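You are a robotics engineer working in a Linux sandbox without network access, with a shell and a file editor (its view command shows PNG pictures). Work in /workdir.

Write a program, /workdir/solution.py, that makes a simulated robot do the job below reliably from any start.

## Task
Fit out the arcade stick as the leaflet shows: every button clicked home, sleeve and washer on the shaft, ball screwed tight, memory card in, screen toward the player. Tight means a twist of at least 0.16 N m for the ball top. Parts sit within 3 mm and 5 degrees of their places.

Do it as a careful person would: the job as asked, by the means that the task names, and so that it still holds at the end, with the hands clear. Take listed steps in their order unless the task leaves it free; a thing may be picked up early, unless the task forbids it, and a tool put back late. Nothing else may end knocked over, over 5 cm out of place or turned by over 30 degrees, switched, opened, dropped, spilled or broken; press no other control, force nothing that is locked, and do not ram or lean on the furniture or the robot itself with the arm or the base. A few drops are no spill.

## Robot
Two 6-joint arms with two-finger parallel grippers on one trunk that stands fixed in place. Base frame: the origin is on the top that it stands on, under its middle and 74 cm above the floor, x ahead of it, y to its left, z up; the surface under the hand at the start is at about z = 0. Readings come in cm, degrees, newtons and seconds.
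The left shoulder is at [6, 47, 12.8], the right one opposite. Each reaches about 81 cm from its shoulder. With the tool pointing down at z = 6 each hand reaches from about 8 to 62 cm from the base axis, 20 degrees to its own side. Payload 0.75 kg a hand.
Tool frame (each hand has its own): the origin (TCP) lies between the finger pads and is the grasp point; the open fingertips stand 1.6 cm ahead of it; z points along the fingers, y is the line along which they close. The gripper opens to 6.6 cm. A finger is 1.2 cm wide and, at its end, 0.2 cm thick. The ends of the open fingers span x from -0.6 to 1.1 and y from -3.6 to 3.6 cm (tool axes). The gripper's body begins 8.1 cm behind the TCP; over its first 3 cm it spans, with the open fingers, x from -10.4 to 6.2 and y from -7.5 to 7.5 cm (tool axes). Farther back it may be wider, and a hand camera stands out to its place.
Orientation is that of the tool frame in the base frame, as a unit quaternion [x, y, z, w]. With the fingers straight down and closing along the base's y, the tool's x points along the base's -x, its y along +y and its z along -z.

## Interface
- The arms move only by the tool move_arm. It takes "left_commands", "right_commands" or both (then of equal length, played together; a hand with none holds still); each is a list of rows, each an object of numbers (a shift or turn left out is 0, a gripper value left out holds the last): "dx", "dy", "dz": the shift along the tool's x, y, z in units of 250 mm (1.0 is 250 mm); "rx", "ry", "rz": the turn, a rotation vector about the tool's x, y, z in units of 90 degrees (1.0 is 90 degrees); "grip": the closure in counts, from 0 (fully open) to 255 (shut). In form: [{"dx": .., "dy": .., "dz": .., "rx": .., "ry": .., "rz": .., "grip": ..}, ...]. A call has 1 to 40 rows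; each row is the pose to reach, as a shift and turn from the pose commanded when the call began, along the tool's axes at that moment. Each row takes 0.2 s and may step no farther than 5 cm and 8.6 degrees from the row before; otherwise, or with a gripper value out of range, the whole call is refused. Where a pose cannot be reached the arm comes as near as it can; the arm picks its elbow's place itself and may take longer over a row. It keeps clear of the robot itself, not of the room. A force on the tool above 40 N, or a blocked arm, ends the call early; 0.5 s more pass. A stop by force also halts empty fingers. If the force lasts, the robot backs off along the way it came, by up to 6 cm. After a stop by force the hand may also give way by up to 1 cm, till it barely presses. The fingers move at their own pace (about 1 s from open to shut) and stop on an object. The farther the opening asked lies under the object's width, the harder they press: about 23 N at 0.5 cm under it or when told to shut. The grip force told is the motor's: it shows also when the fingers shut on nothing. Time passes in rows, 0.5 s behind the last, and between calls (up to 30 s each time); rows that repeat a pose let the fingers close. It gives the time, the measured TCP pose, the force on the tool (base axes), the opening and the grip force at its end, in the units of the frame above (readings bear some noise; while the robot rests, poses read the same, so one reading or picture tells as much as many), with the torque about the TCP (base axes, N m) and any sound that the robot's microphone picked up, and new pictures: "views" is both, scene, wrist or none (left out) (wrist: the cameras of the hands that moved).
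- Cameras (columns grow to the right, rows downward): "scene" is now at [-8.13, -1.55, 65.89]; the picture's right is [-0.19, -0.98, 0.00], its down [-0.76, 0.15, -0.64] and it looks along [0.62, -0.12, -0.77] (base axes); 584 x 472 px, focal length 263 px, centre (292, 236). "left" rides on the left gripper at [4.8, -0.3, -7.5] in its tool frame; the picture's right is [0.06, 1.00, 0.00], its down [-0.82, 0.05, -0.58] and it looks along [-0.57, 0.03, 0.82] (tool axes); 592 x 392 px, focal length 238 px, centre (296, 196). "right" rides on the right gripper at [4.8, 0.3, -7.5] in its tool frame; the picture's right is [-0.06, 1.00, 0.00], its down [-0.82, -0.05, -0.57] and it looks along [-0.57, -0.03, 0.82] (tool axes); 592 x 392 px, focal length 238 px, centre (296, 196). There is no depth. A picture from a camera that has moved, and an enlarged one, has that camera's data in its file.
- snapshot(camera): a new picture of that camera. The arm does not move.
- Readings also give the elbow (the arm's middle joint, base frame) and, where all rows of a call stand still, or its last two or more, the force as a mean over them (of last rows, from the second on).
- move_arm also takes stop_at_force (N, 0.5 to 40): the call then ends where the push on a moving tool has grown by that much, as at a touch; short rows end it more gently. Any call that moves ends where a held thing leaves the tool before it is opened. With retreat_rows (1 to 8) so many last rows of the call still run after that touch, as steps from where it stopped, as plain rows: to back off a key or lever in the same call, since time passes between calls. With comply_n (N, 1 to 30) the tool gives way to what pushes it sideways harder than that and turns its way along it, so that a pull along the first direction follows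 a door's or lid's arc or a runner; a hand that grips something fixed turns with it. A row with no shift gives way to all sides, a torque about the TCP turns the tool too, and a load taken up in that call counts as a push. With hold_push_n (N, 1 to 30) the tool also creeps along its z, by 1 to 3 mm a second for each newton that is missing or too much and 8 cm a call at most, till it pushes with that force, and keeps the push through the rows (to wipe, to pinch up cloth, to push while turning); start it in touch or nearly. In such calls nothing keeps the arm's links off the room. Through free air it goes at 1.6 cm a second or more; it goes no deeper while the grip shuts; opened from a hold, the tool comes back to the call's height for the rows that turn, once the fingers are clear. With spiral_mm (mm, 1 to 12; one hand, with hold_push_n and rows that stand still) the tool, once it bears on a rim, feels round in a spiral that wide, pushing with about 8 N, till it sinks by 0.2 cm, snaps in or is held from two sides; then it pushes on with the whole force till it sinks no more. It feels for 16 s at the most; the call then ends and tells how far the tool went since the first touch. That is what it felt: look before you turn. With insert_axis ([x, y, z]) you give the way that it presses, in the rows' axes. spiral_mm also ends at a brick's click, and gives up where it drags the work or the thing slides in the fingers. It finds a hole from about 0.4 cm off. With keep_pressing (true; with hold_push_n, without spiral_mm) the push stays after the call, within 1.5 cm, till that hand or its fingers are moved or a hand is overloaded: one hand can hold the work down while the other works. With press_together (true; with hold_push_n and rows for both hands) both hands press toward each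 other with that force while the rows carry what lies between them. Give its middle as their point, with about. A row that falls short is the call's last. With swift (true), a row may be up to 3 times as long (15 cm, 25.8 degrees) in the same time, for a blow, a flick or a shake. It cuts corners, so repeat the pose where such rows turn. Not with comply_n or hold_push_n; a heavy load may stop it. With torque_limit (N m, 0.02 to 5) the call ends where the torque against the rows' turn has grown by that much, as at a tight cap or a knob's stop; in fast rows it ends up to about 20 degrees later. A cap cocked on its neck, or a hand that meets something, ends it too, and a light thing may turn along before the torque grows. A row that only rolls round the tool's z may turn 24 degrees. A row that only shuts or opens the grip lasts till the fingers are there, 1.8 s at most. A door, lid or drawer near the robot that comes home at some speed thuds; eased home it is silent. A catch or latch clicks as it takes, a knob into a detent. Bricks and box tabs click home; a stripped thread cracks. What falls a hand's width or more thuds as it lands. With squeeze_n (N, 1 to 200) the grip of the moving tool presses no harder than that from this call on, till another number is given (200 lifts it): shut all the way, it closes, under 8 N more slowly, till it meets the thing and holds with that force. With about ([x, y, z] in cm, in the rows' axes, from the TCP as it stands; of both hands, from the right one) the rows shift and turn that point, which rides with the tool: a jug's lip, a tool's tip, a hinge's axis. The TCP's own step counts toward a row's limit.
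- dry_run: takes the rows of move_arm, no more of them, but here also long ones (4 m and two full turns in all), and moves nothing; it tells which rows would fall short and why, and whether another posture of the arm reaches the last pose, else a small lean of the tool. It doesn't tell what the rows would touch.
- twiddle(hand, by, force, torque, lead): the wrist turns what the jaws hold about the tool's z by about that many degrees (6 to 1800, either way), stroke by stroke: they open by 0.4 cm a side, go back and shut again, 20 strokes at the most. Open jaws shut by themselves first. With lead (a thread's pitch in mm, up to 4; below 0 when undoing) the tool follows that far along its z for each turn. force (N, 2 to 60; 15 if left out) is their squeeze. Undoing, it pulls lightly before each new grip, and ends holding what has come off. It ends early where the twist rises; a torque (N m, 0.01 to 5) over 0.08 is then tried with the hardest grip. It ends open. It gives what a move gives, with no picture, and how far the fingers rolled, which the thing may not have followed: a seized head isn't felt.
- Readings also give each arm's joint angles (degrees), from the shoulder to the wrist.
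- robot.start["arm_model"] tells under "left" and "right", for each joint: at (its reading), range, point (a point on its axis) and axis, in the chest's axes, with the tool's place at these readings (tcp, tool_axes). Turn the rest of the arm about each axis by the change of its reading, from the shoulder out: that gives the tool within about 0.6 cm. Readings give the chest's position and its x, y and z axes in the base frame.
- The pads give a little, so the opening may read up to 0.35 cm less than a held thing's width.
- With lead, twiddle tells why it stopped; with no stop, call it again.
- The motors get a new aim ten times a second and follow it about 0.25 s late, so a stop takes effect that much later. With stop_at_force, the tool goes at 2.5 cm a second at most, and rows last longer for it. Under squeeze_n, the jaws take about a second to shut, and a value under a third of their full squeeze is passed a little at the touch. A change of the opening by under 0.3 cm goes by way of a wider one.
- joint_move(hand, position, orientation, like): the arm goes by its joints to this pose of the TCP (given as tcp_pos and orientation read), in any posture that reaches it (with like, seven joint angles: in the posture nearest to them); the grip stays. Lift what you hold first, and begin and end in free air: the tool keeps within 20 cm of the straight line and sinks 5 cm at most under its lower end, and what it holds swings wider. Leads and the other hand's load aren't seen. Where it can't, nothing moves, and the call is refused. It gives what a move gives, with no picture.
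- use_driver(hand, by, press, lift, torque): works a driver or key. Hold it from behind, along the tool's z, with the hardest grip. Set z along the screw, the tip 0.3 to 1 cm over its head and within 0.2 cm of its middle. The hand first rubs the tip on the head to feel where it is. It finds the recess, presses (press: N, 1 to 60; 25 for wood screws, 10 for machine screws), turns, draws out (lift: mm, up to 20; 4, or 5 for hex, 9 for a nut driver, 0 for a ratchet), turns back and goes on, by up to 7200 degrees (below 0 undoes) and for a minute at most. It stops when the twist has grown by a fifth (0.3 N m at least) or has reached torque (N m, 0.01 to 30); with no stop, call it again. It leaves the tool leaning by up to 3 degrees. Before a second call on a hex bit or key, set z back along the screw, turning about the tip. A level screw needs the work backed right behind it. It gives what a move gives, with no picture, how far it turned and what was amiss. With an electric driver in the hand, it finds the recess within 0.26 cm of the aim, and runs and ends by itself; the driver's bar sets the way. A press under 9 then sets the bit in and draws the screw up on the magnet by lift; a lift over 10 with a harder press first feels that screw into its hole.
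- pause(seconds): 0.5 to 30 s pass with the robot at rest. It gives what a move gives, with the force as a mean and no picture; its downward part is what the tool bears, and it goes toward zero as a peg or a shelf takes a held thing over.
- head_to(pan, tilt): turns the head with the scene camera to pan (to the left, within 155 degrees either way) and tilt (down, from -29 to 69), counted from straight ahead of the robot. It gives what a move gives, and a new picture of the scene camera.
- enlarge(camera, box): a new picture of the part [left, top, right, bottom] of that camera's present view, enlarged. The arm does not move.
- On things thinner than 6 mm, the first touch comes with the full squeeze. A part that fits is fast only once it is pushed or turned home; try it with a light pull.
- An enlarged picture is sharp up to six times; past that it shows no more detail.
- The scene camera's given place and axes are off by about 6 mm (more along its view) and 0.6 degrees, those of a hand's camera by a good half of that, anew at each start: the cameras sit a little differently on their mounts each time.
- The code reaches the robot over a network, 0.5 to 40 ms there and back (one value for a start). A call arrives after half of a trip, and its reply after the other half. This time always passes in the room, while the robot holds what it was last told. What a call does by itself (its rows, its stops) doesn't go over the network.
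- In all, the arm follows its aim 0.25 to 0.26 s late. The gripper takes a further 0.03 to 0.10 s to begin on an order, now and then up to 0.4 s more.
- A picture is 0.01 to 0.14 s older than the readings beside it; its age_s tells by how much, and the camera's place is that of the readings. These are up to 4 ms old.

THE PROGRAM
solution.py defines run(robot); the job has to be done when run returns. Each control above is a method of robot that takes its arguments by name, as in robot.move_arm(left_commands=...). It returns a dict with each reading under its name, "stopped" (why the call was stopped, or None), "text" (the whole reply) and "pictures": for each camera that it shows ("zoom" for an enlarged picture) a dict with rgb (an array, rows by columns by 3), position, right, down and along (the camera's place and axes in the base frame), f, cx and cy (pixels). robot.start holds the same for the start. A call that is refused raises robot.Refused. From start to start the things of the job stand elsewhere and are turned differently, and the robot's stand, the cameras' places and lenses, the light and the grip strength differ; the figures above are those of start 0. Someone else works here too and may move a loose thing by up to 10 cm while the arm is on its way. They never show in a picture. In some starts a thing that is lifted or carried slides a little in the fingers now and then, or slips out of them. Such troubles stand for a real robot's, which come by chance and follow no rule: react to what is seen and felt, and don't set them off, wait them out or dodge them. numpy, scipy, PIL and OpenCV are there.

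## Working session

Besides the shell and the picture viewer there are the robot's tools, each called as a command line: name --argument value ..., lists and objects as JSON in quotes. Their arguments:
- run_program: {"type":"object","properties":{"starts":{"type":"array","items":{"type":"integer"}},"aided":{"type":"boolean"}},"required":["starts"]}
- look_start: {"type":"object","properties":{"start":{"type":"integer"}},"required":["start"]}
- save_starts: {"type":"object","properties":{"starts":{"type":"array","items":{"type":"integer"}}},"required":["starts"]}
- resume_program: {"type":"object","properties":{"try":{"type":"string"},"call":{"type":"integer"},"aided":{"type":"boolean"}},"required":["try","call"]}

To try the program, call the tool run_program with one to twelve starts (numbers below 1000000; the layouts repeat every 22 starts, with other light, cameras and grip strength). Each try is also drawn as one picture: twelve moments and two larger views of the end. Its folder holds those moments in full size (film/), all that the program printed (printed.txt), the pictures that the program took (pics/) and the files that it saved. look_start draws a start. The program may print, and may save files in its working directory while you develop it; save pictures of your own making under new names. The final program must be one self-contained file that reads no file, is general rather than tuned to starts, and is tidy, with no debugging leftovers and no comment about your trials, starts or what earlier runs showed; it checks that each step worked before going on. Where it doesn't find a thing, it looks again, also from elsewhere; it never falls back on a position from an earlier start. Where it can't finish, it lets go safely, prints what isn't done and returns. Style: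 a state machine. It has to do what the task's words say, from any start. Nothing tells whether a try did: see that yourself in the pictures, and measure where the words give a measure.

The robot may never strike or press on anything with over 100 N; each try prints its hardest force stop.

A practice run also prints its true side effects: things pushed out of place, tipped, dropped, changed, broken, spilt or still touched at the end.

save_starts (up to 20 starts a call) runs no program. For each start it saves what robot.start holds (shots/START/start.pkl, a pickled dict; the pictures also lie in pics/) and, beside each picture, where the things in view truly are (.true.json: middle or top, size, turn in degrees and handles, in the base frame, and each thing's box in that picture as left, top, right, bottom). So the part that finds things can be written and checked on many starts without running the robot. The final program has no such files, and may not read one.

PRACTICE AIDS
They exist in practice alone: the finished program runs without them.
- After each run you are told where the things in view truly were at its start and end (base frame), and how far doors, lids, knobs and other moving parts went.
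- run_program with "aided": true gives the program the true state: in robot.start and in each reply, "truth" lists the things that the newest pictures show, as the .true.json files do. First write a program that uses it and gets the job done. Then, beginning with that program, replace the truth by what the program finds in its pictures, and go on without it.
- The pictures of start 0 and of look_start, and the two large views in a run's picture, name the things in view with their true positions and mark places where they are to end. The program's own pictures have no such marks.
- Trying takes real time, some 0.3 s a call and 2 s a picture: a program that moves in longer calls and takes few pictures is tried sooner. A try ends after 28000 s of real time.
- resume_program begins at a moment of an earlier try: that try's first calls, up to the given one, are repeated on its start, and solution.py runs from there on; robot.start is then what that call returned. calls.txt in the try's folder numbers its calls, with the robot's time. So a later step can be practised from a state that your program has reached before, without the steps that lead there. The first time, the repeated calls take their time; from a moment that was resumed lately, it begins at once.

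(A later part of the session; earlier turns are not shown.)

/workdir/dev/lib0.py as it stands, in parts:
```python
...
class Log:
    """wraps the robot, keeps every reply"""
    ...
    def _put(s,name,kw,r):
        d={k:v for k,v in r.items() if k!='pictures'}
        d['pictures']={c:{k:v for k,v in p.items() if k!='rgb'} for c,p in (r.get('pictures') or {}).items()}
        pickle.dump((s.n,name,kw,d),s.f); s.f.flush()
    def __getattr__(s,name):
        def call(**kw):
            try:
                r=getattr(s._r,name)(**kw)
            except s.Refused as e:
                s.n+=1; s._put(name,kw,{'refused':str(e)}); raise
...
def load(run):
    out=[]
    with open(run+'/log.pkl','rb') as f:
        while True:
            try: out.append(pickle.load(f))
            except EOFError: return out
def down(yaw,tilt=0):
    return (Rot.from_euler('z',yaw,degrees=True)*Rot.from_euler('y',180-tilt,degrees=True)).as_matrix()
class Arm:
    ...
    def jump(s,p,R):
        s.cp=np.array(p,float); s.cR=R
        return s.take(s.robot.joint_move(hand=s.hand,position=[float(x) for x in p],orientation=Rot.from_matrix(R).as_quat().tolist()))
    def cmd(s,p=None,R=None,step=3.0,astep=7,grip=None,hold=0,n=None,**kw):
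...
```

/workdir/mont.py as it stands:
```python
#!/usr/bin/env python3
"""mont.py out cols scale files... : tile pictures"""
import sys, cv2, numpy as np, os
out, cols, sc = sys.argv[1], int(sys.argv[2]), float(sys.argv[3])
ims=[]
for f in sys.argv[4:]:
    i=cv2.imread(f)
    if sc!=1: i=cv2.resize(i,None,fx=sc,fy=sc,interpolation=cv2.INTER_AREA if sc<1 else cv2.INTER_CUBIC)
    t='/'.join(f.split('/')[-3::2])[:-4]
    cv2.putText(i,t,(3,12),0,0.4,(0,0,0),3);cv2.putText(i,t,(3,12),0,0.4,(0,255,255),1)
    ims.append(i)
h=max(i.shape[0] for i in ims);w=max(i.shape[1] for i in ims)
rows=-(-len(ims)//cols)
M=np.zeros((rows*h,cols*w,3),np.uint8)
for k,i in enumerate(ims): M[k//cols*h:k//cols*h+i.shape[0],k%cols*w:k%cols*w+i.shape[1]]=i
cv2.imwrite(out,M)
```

View /tmp/m1.png

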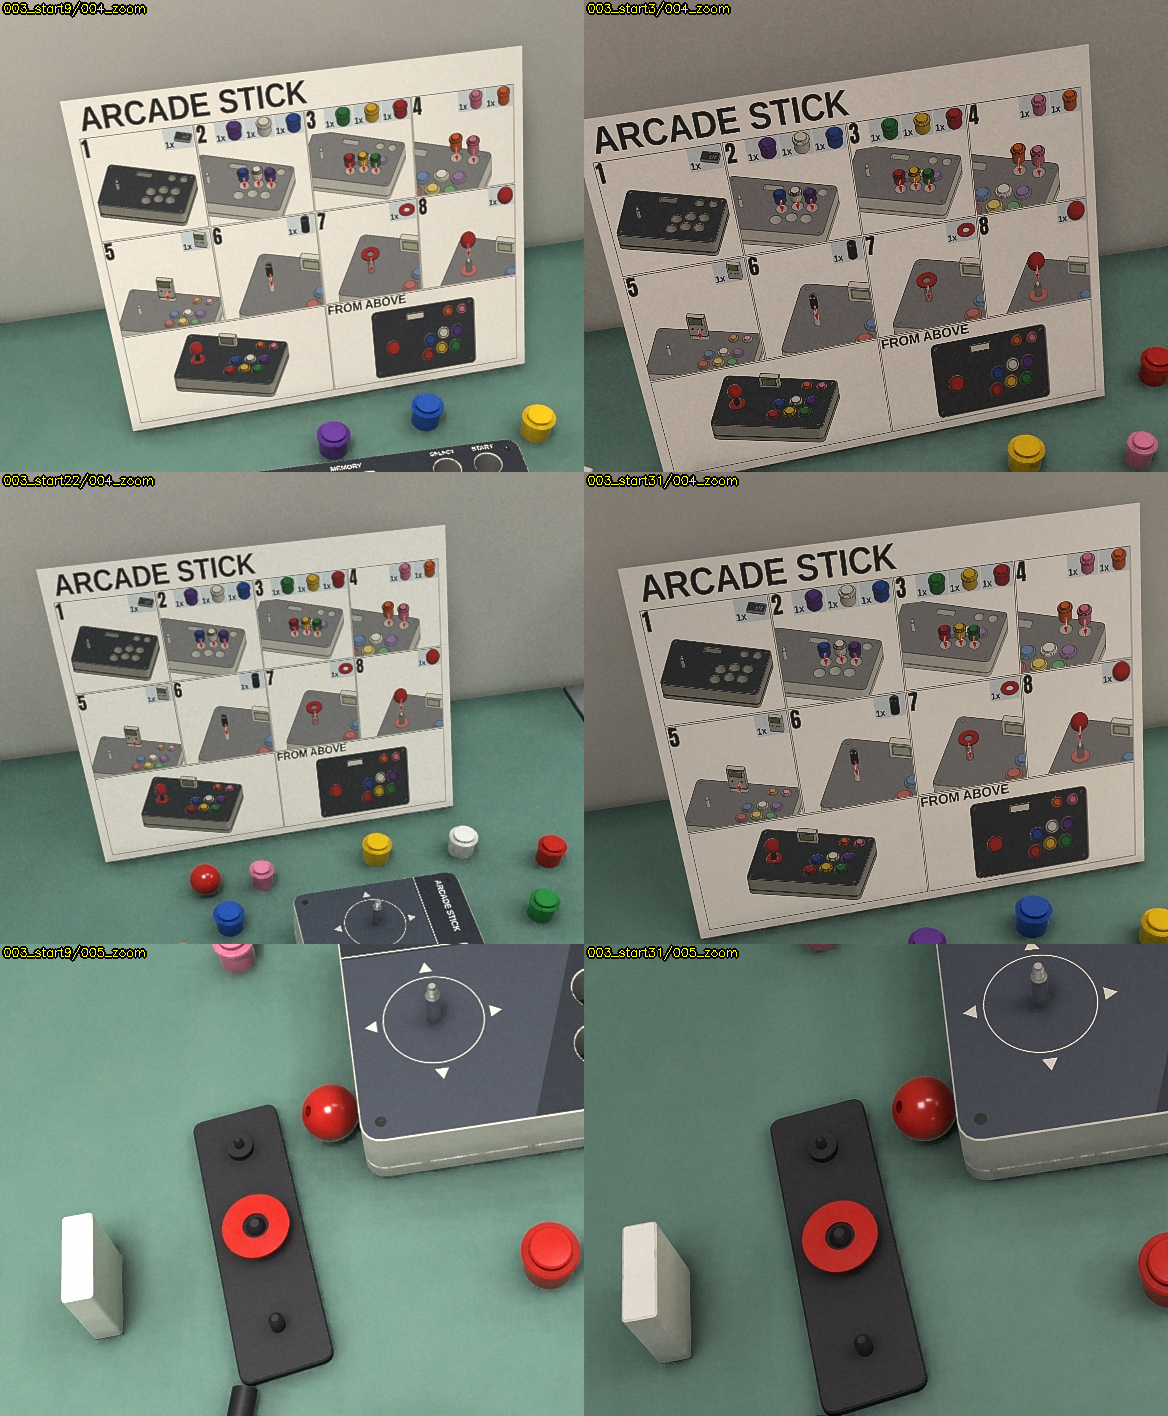

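```bash
cd /workdir; ./mont.py /tmp/m1.png 2 1 runs/004_start1/pics/0{08,46,48,52,54,56}_right.png
```

```text
(no output)
```

View /tmp/m1.png

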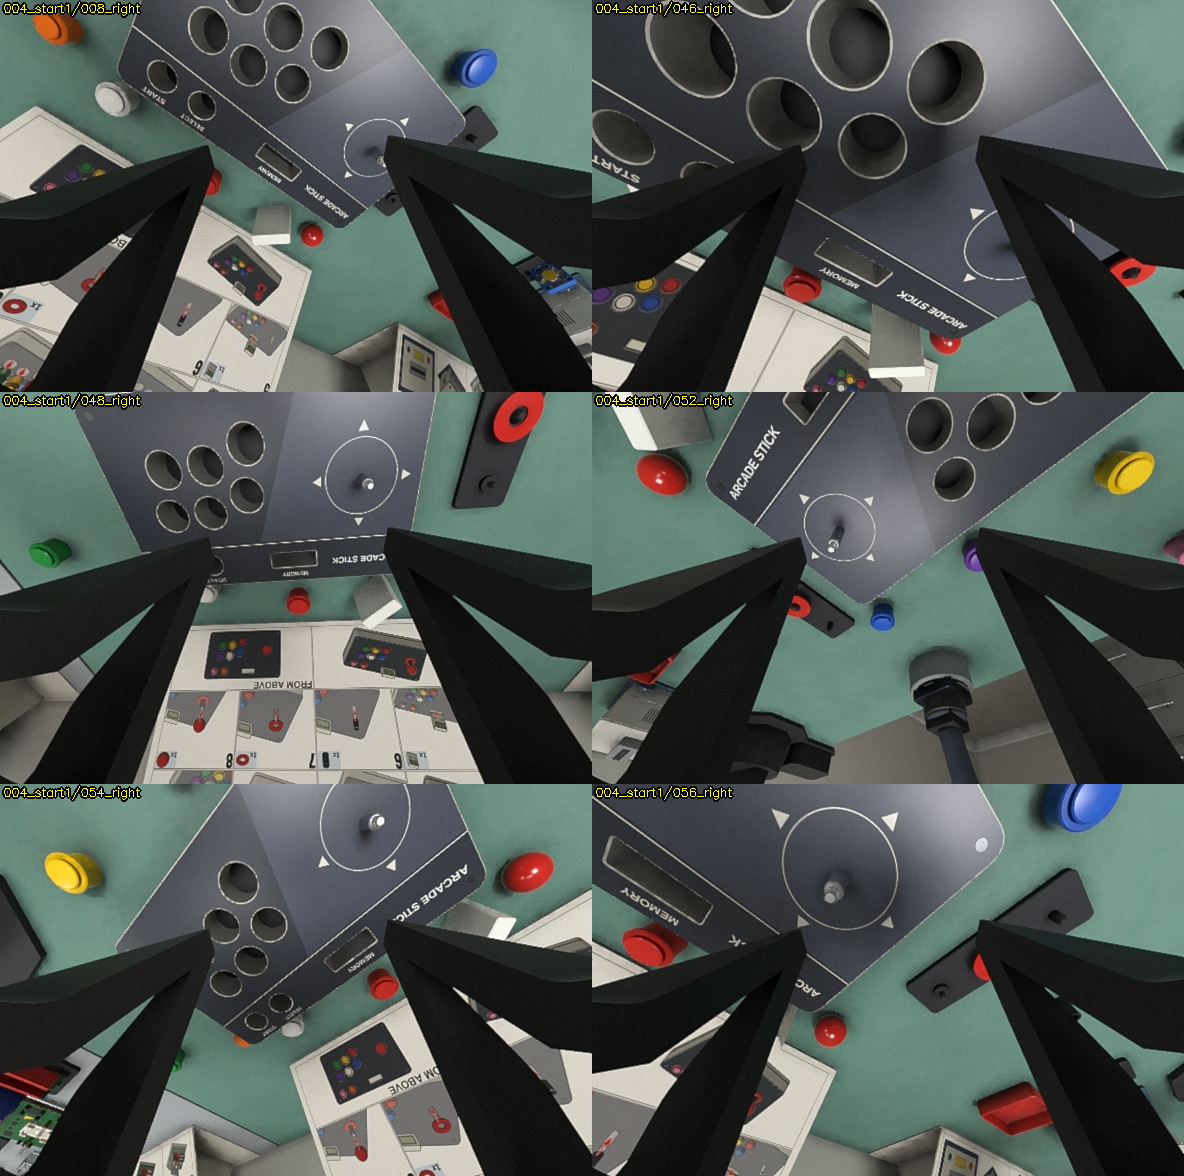

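```bash
cd /workdir; cat > dev/vis0.py <<'EOF'
import json, cv2, numpy as np
from scipy.spatial.transform import Rotation as Rot
def pic(f):
    p=json.load(open(f[:-4]+'.json')); p['rgb']=cv2.imread(f)[:,:,::-1].copy(); return p
class Cam:
    def __init__(s,p):
        s.rgb=p['rgb']; s.o=np.array(p['position'],float); M=np.array([p['right'],p['down'],p['along']],float).T
        u,_,vt=np.linalg.svd(M); s.R=u@vt; s.f=p['f']; s.c=np.array([p['cx'],p['cy']],float)-0.5
    def proj(s,X):
        d=(np.asarray(X)-s.o)@s.R; return s.c+s.f*d[...,:2]/d[...,2:]
def rect(cam,c,yaw,z,res=0.03,w=15,h=10):
    xs=np.arange(-w,w,res); ys=np.arange(h,-h,-res); X,Y=np.meshgrid(xs,ys)
    P=np.stack([X,Y,np.zeros_like(X)],-1)@Rot.from_euler('z',yaw,degrees=True).as_matrix().T+[c[0],c[1],z]
    uv=cam.proj(P).astype(np.float32)
    return cv2.remap(cam.rgb,uv[...,0],uv[...,1],cv2.INTER_CUBIC)
EOF
cat > /tmp/a.py <<'EOF'
import sys; sys.path.insert(0,'dev')
from vis0 import *
c=Cam(pic('runs/002_start0/pics/006_zoom.png'))
print(np.linalg.det(c.R),c.f,c.c)
im=rect(c,[26.4,-18.9],179,4.8)
for x in range(-14,15,2):
    u=int((x+15)/0.03); cv2.line(im,(u,0),(u,12),(255,0,0)); cv2.putText(im,str(x),(u-8,24),0,0.4,(255,255,0))
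for y in range(-8,10,2):
    v=int((10-y)/0.03); cv2.line(im,(0,v),(12,v),(255,0,0)); cv2.putText(im,str(y),(14,v+4),0,0.4,(255,255,0))
cv2.imwrite('/tmp/m1.png',im[:,:,::-1])
EOF
python3 /tmp/a.py
```

```text
0.9999999999999983 1034.1 [122.4  62.4]
```

View /tmp/m1.png

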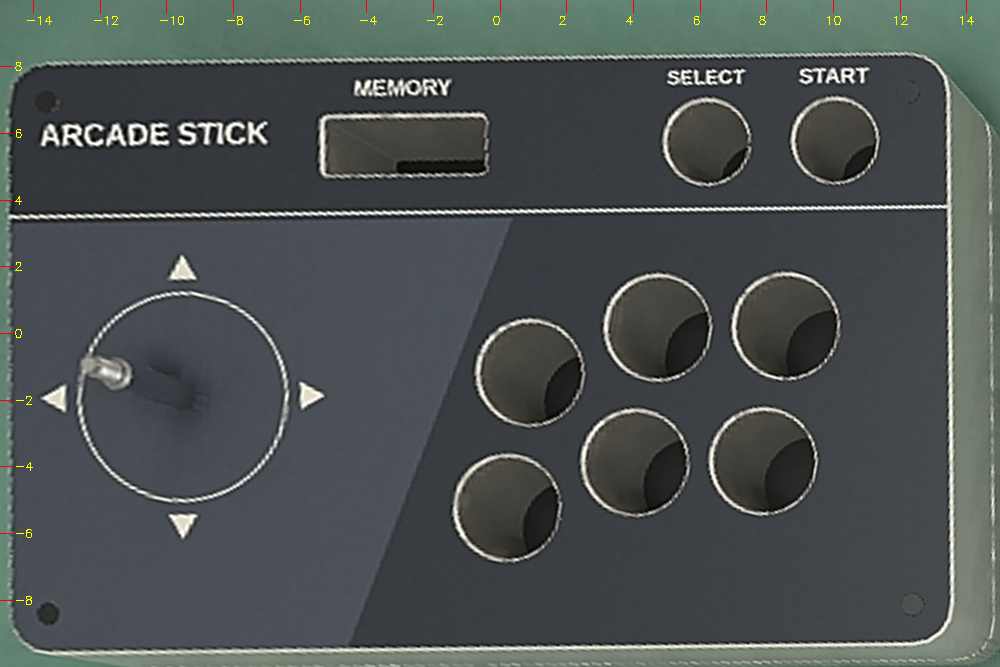

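```bash
cd /workdir; cat >> dev/vis0.py <<'EOF'

from scipy.optimize import least_squares
G0=dict(blue=(1.5,-0.6),white=(5.3,0.75),purple=(9.15,0.75),red=(0.75,-4.65),yellow=(4.6,-3.3),green=(8.45,-3.3),orange=(6.85,6.3),pink=(10.7,6.3),
  shaft=(-8.85,-1.25),rad=(1.57,1.27,3.12),slot=(-2.25,6.2,2.5,0.9),line=(4.22,),out=(8.75,))
def lines(G):
    P=[];N=[]
    def circ(c,r,n):
        a=np.arange(n)*2*np.pi/n; d=np.c_[np.cos(a),np.sin(a)]; P.append(c+r*d); N.append(d)
    def seg(a,b,n):
        a=np.array(a);b=np.array(b);t=(b-a)/np.linalg.norm(b-a); P.append(np.linspace(a,b,n)); N.append(np.tile([-t[1],t[0]],(n,1)))
    for k in ('blue','white','purple','red','yellow','green'): circ(G[k],G['rad'][0],28)
    for k in ('orange','pink'): circ(G[k],G['rad'][1],24)
    circ(G['shaft'],G['rad'][2],60)
    x,y,a,b=G['slot']
    for s in (-1,1):
        seg((x-a+.3,y+s*b),(x+a-.3,y+s*b),12); seg((x+s*a,y-b+.3),(x+s*a,y+b-.3),5)
        seg((-12.5,s*G['out'][0]),(12.5,s*G['out'][0]),50); seg((s*(G['out'][0]+5.2),-7.3),(s*(G['out'][0]+5.2),7.3),30)
    seg((-13.5,G['line'][0]),(13.5,G['line'][0]),60)
    P=np.vstack(P);N=np.vstack(N)
    return np.c_[P,0*P[:,0]],np.c_[N,0*P[:,0]]
def ridges(cam,g,P,N,reach):
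    d=(P-cam.o)@cam.R; uv=cam.proj(P); t=cam.proj(P+0.01*np.cross(N,[0,0,1]))-uv
    n=np.c_[-t[:,1],t[:,0]]; n/=np.linalg.norm(n,axis=1)[:,None]
    wid=np.abs(((cam.proj(P+0.12*N)-uv)*n).sum(1)); step=np.clip(wid/3.5,0.5,8)
    K=int(reach*2); ks=np.arange(-K-4,K+5)
    S=(uv[:,None]+n[:,None]*(step[:,None]*ks)[...,None]).astype(np.float32)
    prof=cv2.remap(g,S[...,0],S[...,1],cv2.INTER_LINEAR,borderMode=cv2.BORDER_CONSTANT,borderValue=999)
    side=np.maximum(prof[:,:-8],prof[:,8:]); con=(prof[:,4:-4]-side)/(side+25)
    peak=(prof[:,4:-4]>=prof[:,3:-5])&(prof[:,4:-4]>=prof[:,5:-3])
    sc=np.where(peak&(con>0.12),np.minimum(con,0.3)*(1-0.6*np.abs(ks[4:-4])/K),0); k=sc.argmax(1); i=np.arange(len(P))
    ok=(sc[i,k]>0)&(d[:,2]>2)
    win=prof[i[:,None],k[:,None]+np.arange(9)]; w=np.maximum(win-(0.7*side[i,k]+0.3*win[:,4])[:,None],1e-6)
    off=(k-K+(w*np.arange(-4,5)).sum(1)/w.sum(1))*step
    return ok,uv+n*off[:,None],n
def moved(cam,x,piv):
    import copy; c=copy.copy(cam); R=Rot.from_rotvec(x[3:6]).as_matrix(); c.R=R@cam.R; c.o=piv+R@(cam.o-piv)+x[:3]; return c
def grey(cam): return cv2.GaussianBlur(cam.rgb.min(2).astype(np.float32),(0,0),0.6)
def refine(cam,G,reaches=(14,10,7,5,3,2,2)):
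    P,N=lines(G); g=grey(cam)
    for re in reaches:
        ok,T,n=ridges(cam,g,P,N,re); piv=P[ok].mean(0)
        f=lambda x:np.r_[((moved(cam,x,piv).proj(P[ok])-T[ok])*n[ok]).sum(1),x*[.1,.1,.1,1,1,1]]
        r=least_squares(f,np.zeros(6),loss='cauchy',f_scale=re/6,x_scale=[1,1,1,.1,.1,.1]); cam=moved(cam,r.x,piv)
    res=r.fun[:-6]
    return cam,(np.abs(res)<0.7).sum(),np.median(np.abs(res))
def tocase(cam,c,yaw,z):
    import copy; c2=copy.copy(cam); R=Rot.from_euler('z',yaw,degrees=True).as_matrix(); c2.R=R.T@cam.R; c2.o=R.T@(cam.o-[c[0],c[1],z]); return c2
def coarse(cam,G,span=6,yaws=range(-9,10,3)):
    g=grey(cam); k=max(5,int(cam.f/np.linalg.norm(cam.o)*0.45)|1); op=cv2.morphologyEx(g,cv2.MORPH_OPEN,np.ones((k,k))); m=np.clip((g-op)/(op+25)-0.15,0,0.25)*4
    import copy; c=copy.copy(cam); c.rgb=m; res=0.15
    top=rect(c,(0,0),0,0,res/3,15+span,10+span); top=cv2.resize(top,None,fx=1/3,fy=1/3,interpolation=cv2.INTER_AREA)
    P,_=lines(G); best=(-1e9,)
    for y in yaws:
        Q=P@Rot.from_euler('z',y,degrees=True).as_matrix().T; T=np.zeros((int(24/res),int(32/res)),np.float32)
        T[((12-Q[:,1])/res).astype(int),((16+Q[:,0])/res).astype(int)]=1; T=cv2.GaussianBlur(T,(0,0),1.6)-cv2.GaussianBlur(T,(0,0),5)
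        _,v,_,l=cv2.minMaxLoc(cv2.matchTemplate(top,T,cv2.TM_CCORR))
        if v>best[0]: best=(v,y,(l[0]*res+16-15-span,10+span-l[1]*res-12))
    return tocase(cam,best[2],best[1],0)
def draw(cam,P):
    im=cam.rgb[:,:,::-1].copy()
    for u in cam.proj(P):
        if np.abs(u).max()<2000: cv2.circle(im,tuple((u*16).astype(int)),10,(0,0,255),-1,cv2.LINE_AA,4)
    return im
EOF
cat > /tmp/a.py <<'EOF'
import sys; sys.path.insert(0,'dev')
from vis0 import *
np.set_printoptions(suppress=True,precision=2,linewidth=200)
L=[('runs/002_start0/pics/006_zoom.png',(26.4,-18.9),179),('runs/004_start1/pics/004_zoom.png',(29.2,-13.5),-89),('runs/004_start1/pics/008_right.png',(29.2,-13.5),-89)]+[(f'runs/004_start1/pics/0{n}_right.png',(30.4,-17.8),-89) for n in (46,48,49,51,52,54,56,57)]
cams=[]
for f,c,y in L:
    c0=tocase(Cam(pic(f)),c,y,4.8); c1=coarse(c0,G0); c2,n,m=refine(c1,G0); cams.append(c2)
    print(f,n,m,c2.o-c0.o,Rot.from_matrix(c2.R@c0.R.T).as_rotvec(degrees=True))
G=G0
keys=list(G0)
def unpack(x):
    o={};i=0
    for k in keys: o[k]=tuple(x[i:i+len(G0[k])]); i+=len(G0[k])
    return o
for it in range(2):
    g0=np.concatenate([G[k] for k in keys]); P,N=lines(G); obs=[ridges(c,grey(c),P,N,3) for c in cams]
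    def f(x):
        P,_=lines(unpack(x)); return np.concatenate([((moved(c,x[len(g0)+6*i:],np.zeros(3)).proj(P[ok])-T[ok])*n[ok]).sum(1) for i,(c,(ok,T,n)) in enumerate(zip(cams,obs))])
    r=least_squares(f,np.r_[g0,np.zeros(6*len(cams))],loss='cauchy',f_scale=0.3,x_scale='jac',max_nfev=40)
    G=unpack(r.x); cams=[moved(c,r.x[len(g0)+6*i:],np.zeros(3)) for i,c in enumerate(cams)]
    print(np.median(np.abs(r.fun)),{k:np.round(v,3).tolist() for k,v in G.items()})
for (f,c,y),c2 in zip(L,cams):
    c0=tocase(Cam(pic(f)),c,y,4.8); print(f,c2.o-c0.o,Rot.from_matrix(c2.R@c0.R.T).as_rotvec(degrees=True))
import pickle; pickle.dump(cams,open('/tmp/cams.pkl','wb'))
EOF
time python3 /tmp/a.py
```

```text
runs/002_start0/pics/006_zoom.png 397 0.2692836387592371 [ 0.26  0.55 -0.78] [-0.09  0.19 -0.54]
runs/004_start1/pics/004_zoom.png 384 0.2607106202638516 [-0.16  0.11 -1.33] [-0.01 -0.47 -0.85]
runs/004_start1/pics/008_right.png 309 0.217394174820043 [-0.27  0.69 -1.  ] [-1.62 -1.23 -1.07]
runs/004_start1/pics/046_right.png 66 0.5464638258477237 [-0.44 -4.37 -1.2 ] [ 3.24  1.41 -0.98]
runs/004_start1/pics/048_right.png 302 0.21271597480155835 [ 0.12  0.7  -1.15] [-1.49 -1.14 -1.02]
runs/004_start1/pics/049_right.png 178 0.19458989017101547 [-0.49  0.57 -1.08] [-2.15 -0.86 -1.35]
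runs/004_start1/pics/051_right.png 297 0.3106529383870297 [-0.28  0.68 -1.22] [-1.44 -1.73 -0.69]
runs/004_start1/pics/052_right.png 201 0.20063948199462553 [-0.02 -0.47 -1.2 ] [-0.82 -0.   -1.43]
runs/004_start1/pics/054_right.png 333 0.18839356028050877 [ 0.45  0.58 -1.23] [-1.61 -0.98 -1.16]
runs/004_start1/pics/056_right.png 111 0.19234977033501588 [-0.25  0.53 -1.14] [-0.88 -1.17 -1.59]
runs/004_start1/pics/057_right.png 213 0.25525976682860485 [-0.65  0.73 -0.95] [-1.48 -1.55 -2.13]
0.08843339000993342 {'blue': [1.505, -0.612], 'white': [5.307, 0.691], 'purple': [9.11, 0.69], 'red': [0.803, -4.614], 'yellow': [4.608, -3.312], 'green': [8.41, -3.31], 'orange': [6.807, 6.197], 'pink': [10.612, 6.197], 'shaft': [-8.809, -1.207], 'rad': [1.563, 1.256, 3.081], 'slot': [-2.198, 6.194, 2.442, 0.894], 'line': [4.206], 'out': [8.788]}
0.08650200240635232 {'blue': [1.504, -0.612], 'white': [5.307, 0.691], 'purple': [9.112, 0.69], 'red': [0.803, -4.614], 'yellow': [4.608, -3.314], 'green': [8.406, -3.311], 'orange': [6.807, 6.197], 'pink': [10.614, 6.197], 'shaft': [-8.812, -1.207], 'rad': [1.564, 1.258, 3.082], 'slot': [-2.198, 6.194, 2.443, 0.895], 'line': [4.207], 'out': [8.79]}
runs/002_start0/pics/006_zoom.png [ 0.1  -0.07 -0.76] [ 0.41  0.02 -0.62]
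runs/004_start1/pics/004_zoom.png [ 0.41  0.06 -1.11] [-0.08 -0.02 -0.65]
runs/004_start1/pics/008_right.png [-0.11  0.7  -1.06] [-1.67 -0.84 -1.04]
runs/004_start1/pics/046_right.png [-0.25 -4.55 -1.53] [ 4.49  1.82 -0.28]
runs/004_start1/pics/048_right.png [ 0.26  0.86 -1.13] [-1.86 -0.8  -1.16]
runs/004_start1/pics/049_right.png [-0.45  0.3  -1.13] [-1.5  -0.8  -1.28]
runs/004_start1/pics/051_right.png [ 0.02  0.62 -1.14] [-1.31 -1.04 -0.75]
runs/004_start1/pics/052_right.png [-0.08 -0.39 -1.25] [-1.09 -0.21 -1.53]
runs/004_start1/pics/054_right.png [ 0.59  0.74 -1.13] [-2.11 -0.58 -1.2 ]
runs/004_start1/pics/056_right.png [-0.29  0.64 -1.1 ] [-1.26 -1.27 -1.68]
runs/004_start1/pics/057_right.png [-0.48  0.75 -0.97] [-1.58 -1.16 -1.87]
real	0m9.392s
user	0m14.733s
sys	0m0.264s
```

```bash
cd /workdir; python3 - <<'EOF'
s=open('dev/lib0.py').read()
s=s.replace("""        pickle.dump((s.n,name,kw,d),s.f); s.f.flush()""","""        pickle.dump((s.n,name,kw,d),s.f); s.f.flush()
        import cv2
        os.makedirs('my',exist_ok=True)
        for c,p in (r.get('pictures') or {}).items():
            cv2.imwrite(f'my/{s.n:04d}_{c}.png',p['rgb'][:,:,::-1],[cv2.IMWRITE_PNG_COMPRESSION,1])
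            json.dump({k:np.asarray(v).tolist() for k,v in p.items() if k!='rgb'},open(f'my/{s.n:04d}_{c}.json','w'))""")
s+='''
def rx(a): return Rot.from_euler('x',a,degrees=True).as_matrix()
def ry(a): return Rot.from_euler('y',a,degrees=True).as_matrix()
def rz(a): return Rot.from_euler('z',a,degrees=True).as_matrix()
SH={'left':np.array([6,47,12.8]),'right':np.array([6,-47,12.8])}
def joints(hand,q7):
    s=-1 if hand=='left' else 1
    return np.array([s*q7[0],q7[1],q7[3],s*q7[4],q7[5],s*q7[6]])
def fk(hand,q):
    A=rz(q[0])@ry(q[1]); B=A@ry(q[2]-90); C=B@rx(q[3])@ry(q[4])@rx(q[5])
    return SH[hand]+A@[5.955,0,30]+B@[30,0,0]+C@[19.97,0,0],C@ry(90)
def ik(hand,p,R):
    w=p-19.97*R[:,2]-SH[hand]; q1=np.degrees(np.arctan2(w[1],w[0])); r=np.hypot(w[0],w[1]); d=np.hypot(r,w[2]); a=np.hypot(5.955,30)
    up=np.arctan2(w[2],r)+np.arccos((a*a+d*d-900)/(2*a*d)); q2=np.degrees(np.arctan2(30,5.955)-up)
    pitch=np.degrees(np.arctan2(a*np.sin(up)-w[2],r-a*np.cos(up)))
    M=(rz(q1)@ry(pitch)).T@R@ry(-90); e=Rot.from_matrix(M).as_euler('XYX',degrees=True)
    return np.array([q1,q2,pitch+90-q2,*e])
'''
open('dev/lib0.py','w').write(s)
EOF
cat > solution.py <<'EOF'
import sys; sys.path.insert(0,'/workdir/dev')
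from lib0 import *
np.set_printoptions(suppress=True,linewidth=200,precision=2)
def run(robot):
    robot=Log(robot); rec=[]
    L=Arm(robot,'left'); A=Arm(robot,'right')
    L.jump([35,40,28],down(0))
    A.jump([25,-62,30],down(0))
    r = robot.head_to(pan=-20, tilt=55)
    p=r['pictures']['scene']
    c=[t for t in r['truth'] if 'case' in t['name']][0]['centre']
    d=np.array(c)-p['position']; u=p['cx']+p['f']*(d@p['right'])/(d@p['along']); v=p['cy']+p['f']*(d@p['down'])/(d@p['along'])
    robot.enlarge(camera='scene',box=[int(u-73),int(v-59),int(u+73),int(v+59)])
    def note(tag): rec.append((robot.n,tag,A.cp.copy(),A.cR.copy())); pickle.dump(rec,open('rec.pkl','wb'))
    A.jump([c[0],c[1],20],down(30)); note('jump')
    rng=np.random.default_rng(1)
    for k in range(22):
        A.cmd([c[0]+rng.uniform(-7,5),c[1]+rng.uniform(-14,8),rng.uniform(13.5,22)],down(rng.uniform(-40,130),0)@rx(rng.uniform(-6,6))@ry(rng.uniform(-6,6)),views='wrist'); note('view')
    A.cmd([c[0],c[1]-3,14],down(20),views='wrist'); note('base')
    q0=ik('right',A.cp,A.cR)
    for j in range(5):
        for a in [0.15,0.3,0.45,0.6,0.75,0.9,1.5,1.35,1.2,1.05,0.9,0.75,0.6,0]:
            q=q0.copy(); q[j]+=a*(1 if j<3 else 2); A.cmd(*fk('right',q),**({'views':'wrist'} if a in (0.3,0.6,0.9,1.2,1.5,0) else {})); note(f'j{j}')
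EOF
```

```text
(no output)
```

run_program --starts '[2,10]' --aided true

```text
start 2: the program ran to its end; ended at 117 s after 98 calls; force stops 0; side effects: none; picture: runs/005_start2/film.png
truly, at the start (base frame, cm): arcade stick case middle [35.5, -19.1, 4.5], turned -94.0 degrees; shaft sleeve middle [33.1, 12.3, 1.3], turned -136.0 degrees; dust washer middle [33.2, 0.6, 1.9], turned -84.0 degrees; memory card middle [46.1, 1.8, 3.3], turned -125.0 degrees; large red button middle [20.1, -49.0, 1.5], turned 37.0 degrees; large yellow button middle [55.7, -43.7, 1.5], turned 157.0 degrees; large green button middle [48.8, -22.4, 1.5], turned 3.0 degrees; large blue button middle [12.7, -18.2, 1.5], turned 138.0 degrees; large white button middle [31.8, -55.5, 1.5], turned -152.0 degrees; large purple button middle [38.9, -41.8, 1.5], turned 137.0 degrees; small orange button middle [37.6, -51.1, 1.5], turned 172.0 degrees; small pink button middle [21.9, -37.4, 1.5], turned 24.0 degrees; ball top middle [20.5, -1.2, 1.6], turned -109.0 degrees; leaflet middle [64.2, 48.0, 13.3], turned -90.0 degrees; new fan middle [28.3, 30.5, 2.8], turned -90.0 degrees; red scrap tray middle [41.3, 29.0, 1.3], turned -90.0 degrees
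truly, at the end (base frame, cm): arcade stick case middle [28.4, -19.8, 4.5], turned -94.0 degrees; shaft sleeve middle [33.1, 12.3, 1.3], turned -136.0 degrees; dust washer middle [33.2, 0.6, 1.9], turned -84.0 degrees; memory card middle [46.1, 1.8, 3.3], turned -125.0 degrees; large red button middle [20.1, -49.0, 1.5], turned 37.0 degrees; large yellow button middle [55.7, -43.7, 1.5], turned 157.0 degrees; large green button middle [48.8, -22.4, 1.5], turned 3.0 degrees; large blue button middle [12.7, -18.2, 1.5], turned 138.0 degrees; large white button middle [31.8, -55.5, 1.5], turned -152.0 degrees; large purple button middle [38.9, -41.8, 1.5], turned 137.0 degrees; small orange button middle [37.6, -51.1, 1.5], turned 172.0 degrees; small pink button middle [21.9, -37.4, 1.5], turned 24.0 degrees; ball top middle [20.5, -1.2, 1.6], turned -109.0 degrees; peg holder middle [33.2, 0.6, 1.2], turned -84.0 degrees; new fan middle [28.3, 30.5, 2.8], turned -90.0 degrees; leaflet middle [62.8, -16.7, 13.3], turned -92.0 degrees

start 10: the program ran to its end; ended at 118 s after 98 calls; force stops 0; side effects: none; picture: runs/005_start10/film.png
truly, at the start (base frame, cm): arcade stick case middle [23.6, -13.4, 4.5], turned -102.0 degrees; shaft sleeve middle [46.5, 3.3, 1.3], turned -149.0 degrees; dust washer middle [25.1, 10.5, 1.9], turned -105.0 degrees; memory card middle [42.5, 4.3, 3.3], turned -82.0 degrees; large red button middle [27.0, -37.9, 1.5], turned 146.0 degrees; large yellow button middle [42.7, -33.8, 1.5], turned 24.0 degrees; large green button middle [17.0, -34.7, 1.5], turned 65.0 degrees; large blue button middle [41.6, -41.1, 1.5], turned 78.0 degrees; large white button middle [51.4, -33.2, 1.5], turned 156.0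 degrees; large purple button middle [24.5, -46.4, 1.5], turned -12.0 degrees; small orange button middle [35.8, -34.8, 1.5], turned -118.0 degrees; small pink button middle [40.8, -24.6, 1.5], turned 166.0 degrees; ball top middle [42.3, -6.8, 1.6], turned -48.0 degrees; leaflet middle [59.1, 53.0, 13.3], turned -90.0 degrees; red scrap tray middle [36.3, 34.0, 1.3], turned -90.0 degrees; processor fan middle [35.0, -63.5, 0.8], turned -90.0 degrees
truly, at the end (base frame, cm): arcade stick case middle [23.6, -13.4, 4.5], turned -102.0 degrees; shaft sleeve middle [46.5, 3.3, 1.3], turned -149.0 degrees; dust washer middle [25.1, 10.5, 1.9], turned -105.0 degrees; memory card middle [42.5, 4.3, 3.3], turned -82.0 degrees; large red button middle [27.0, -37.9, 1.5], turned 146.0 degrees; large green button middle [17.0, -34.7, 1.5], turned 65.0 degrees; large blue button middle [41.6, -41.1, 1.5], turned 78.0 degrees; large white button middle [51.4, -33.2, 1.5], turned 156.0 degrees; large purple button middle [24.5, -46.4, 1.5], turned -12.0 degrees; small orange button middle [35.8, -34.8, 1.5], turned -118.0 degrees; small pink button middle [40.8, -24.6, 1.5], turned 166.0 degrees; ball top middle [42.3, -6.8, 1.6], turned -48.0 degrees; red scrap tray middle [36.3, 34.0, 1.3], turned -90.0 degrees; new fan middle [23.3, 35.5, 2.8], turned -90.0 degrees; peg holder middle [25.1, 10.5, 1.2], turned -105.0 degrees; fan holder middle [23.3, 35.5, 0.9], turned -90.0 degrees
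```

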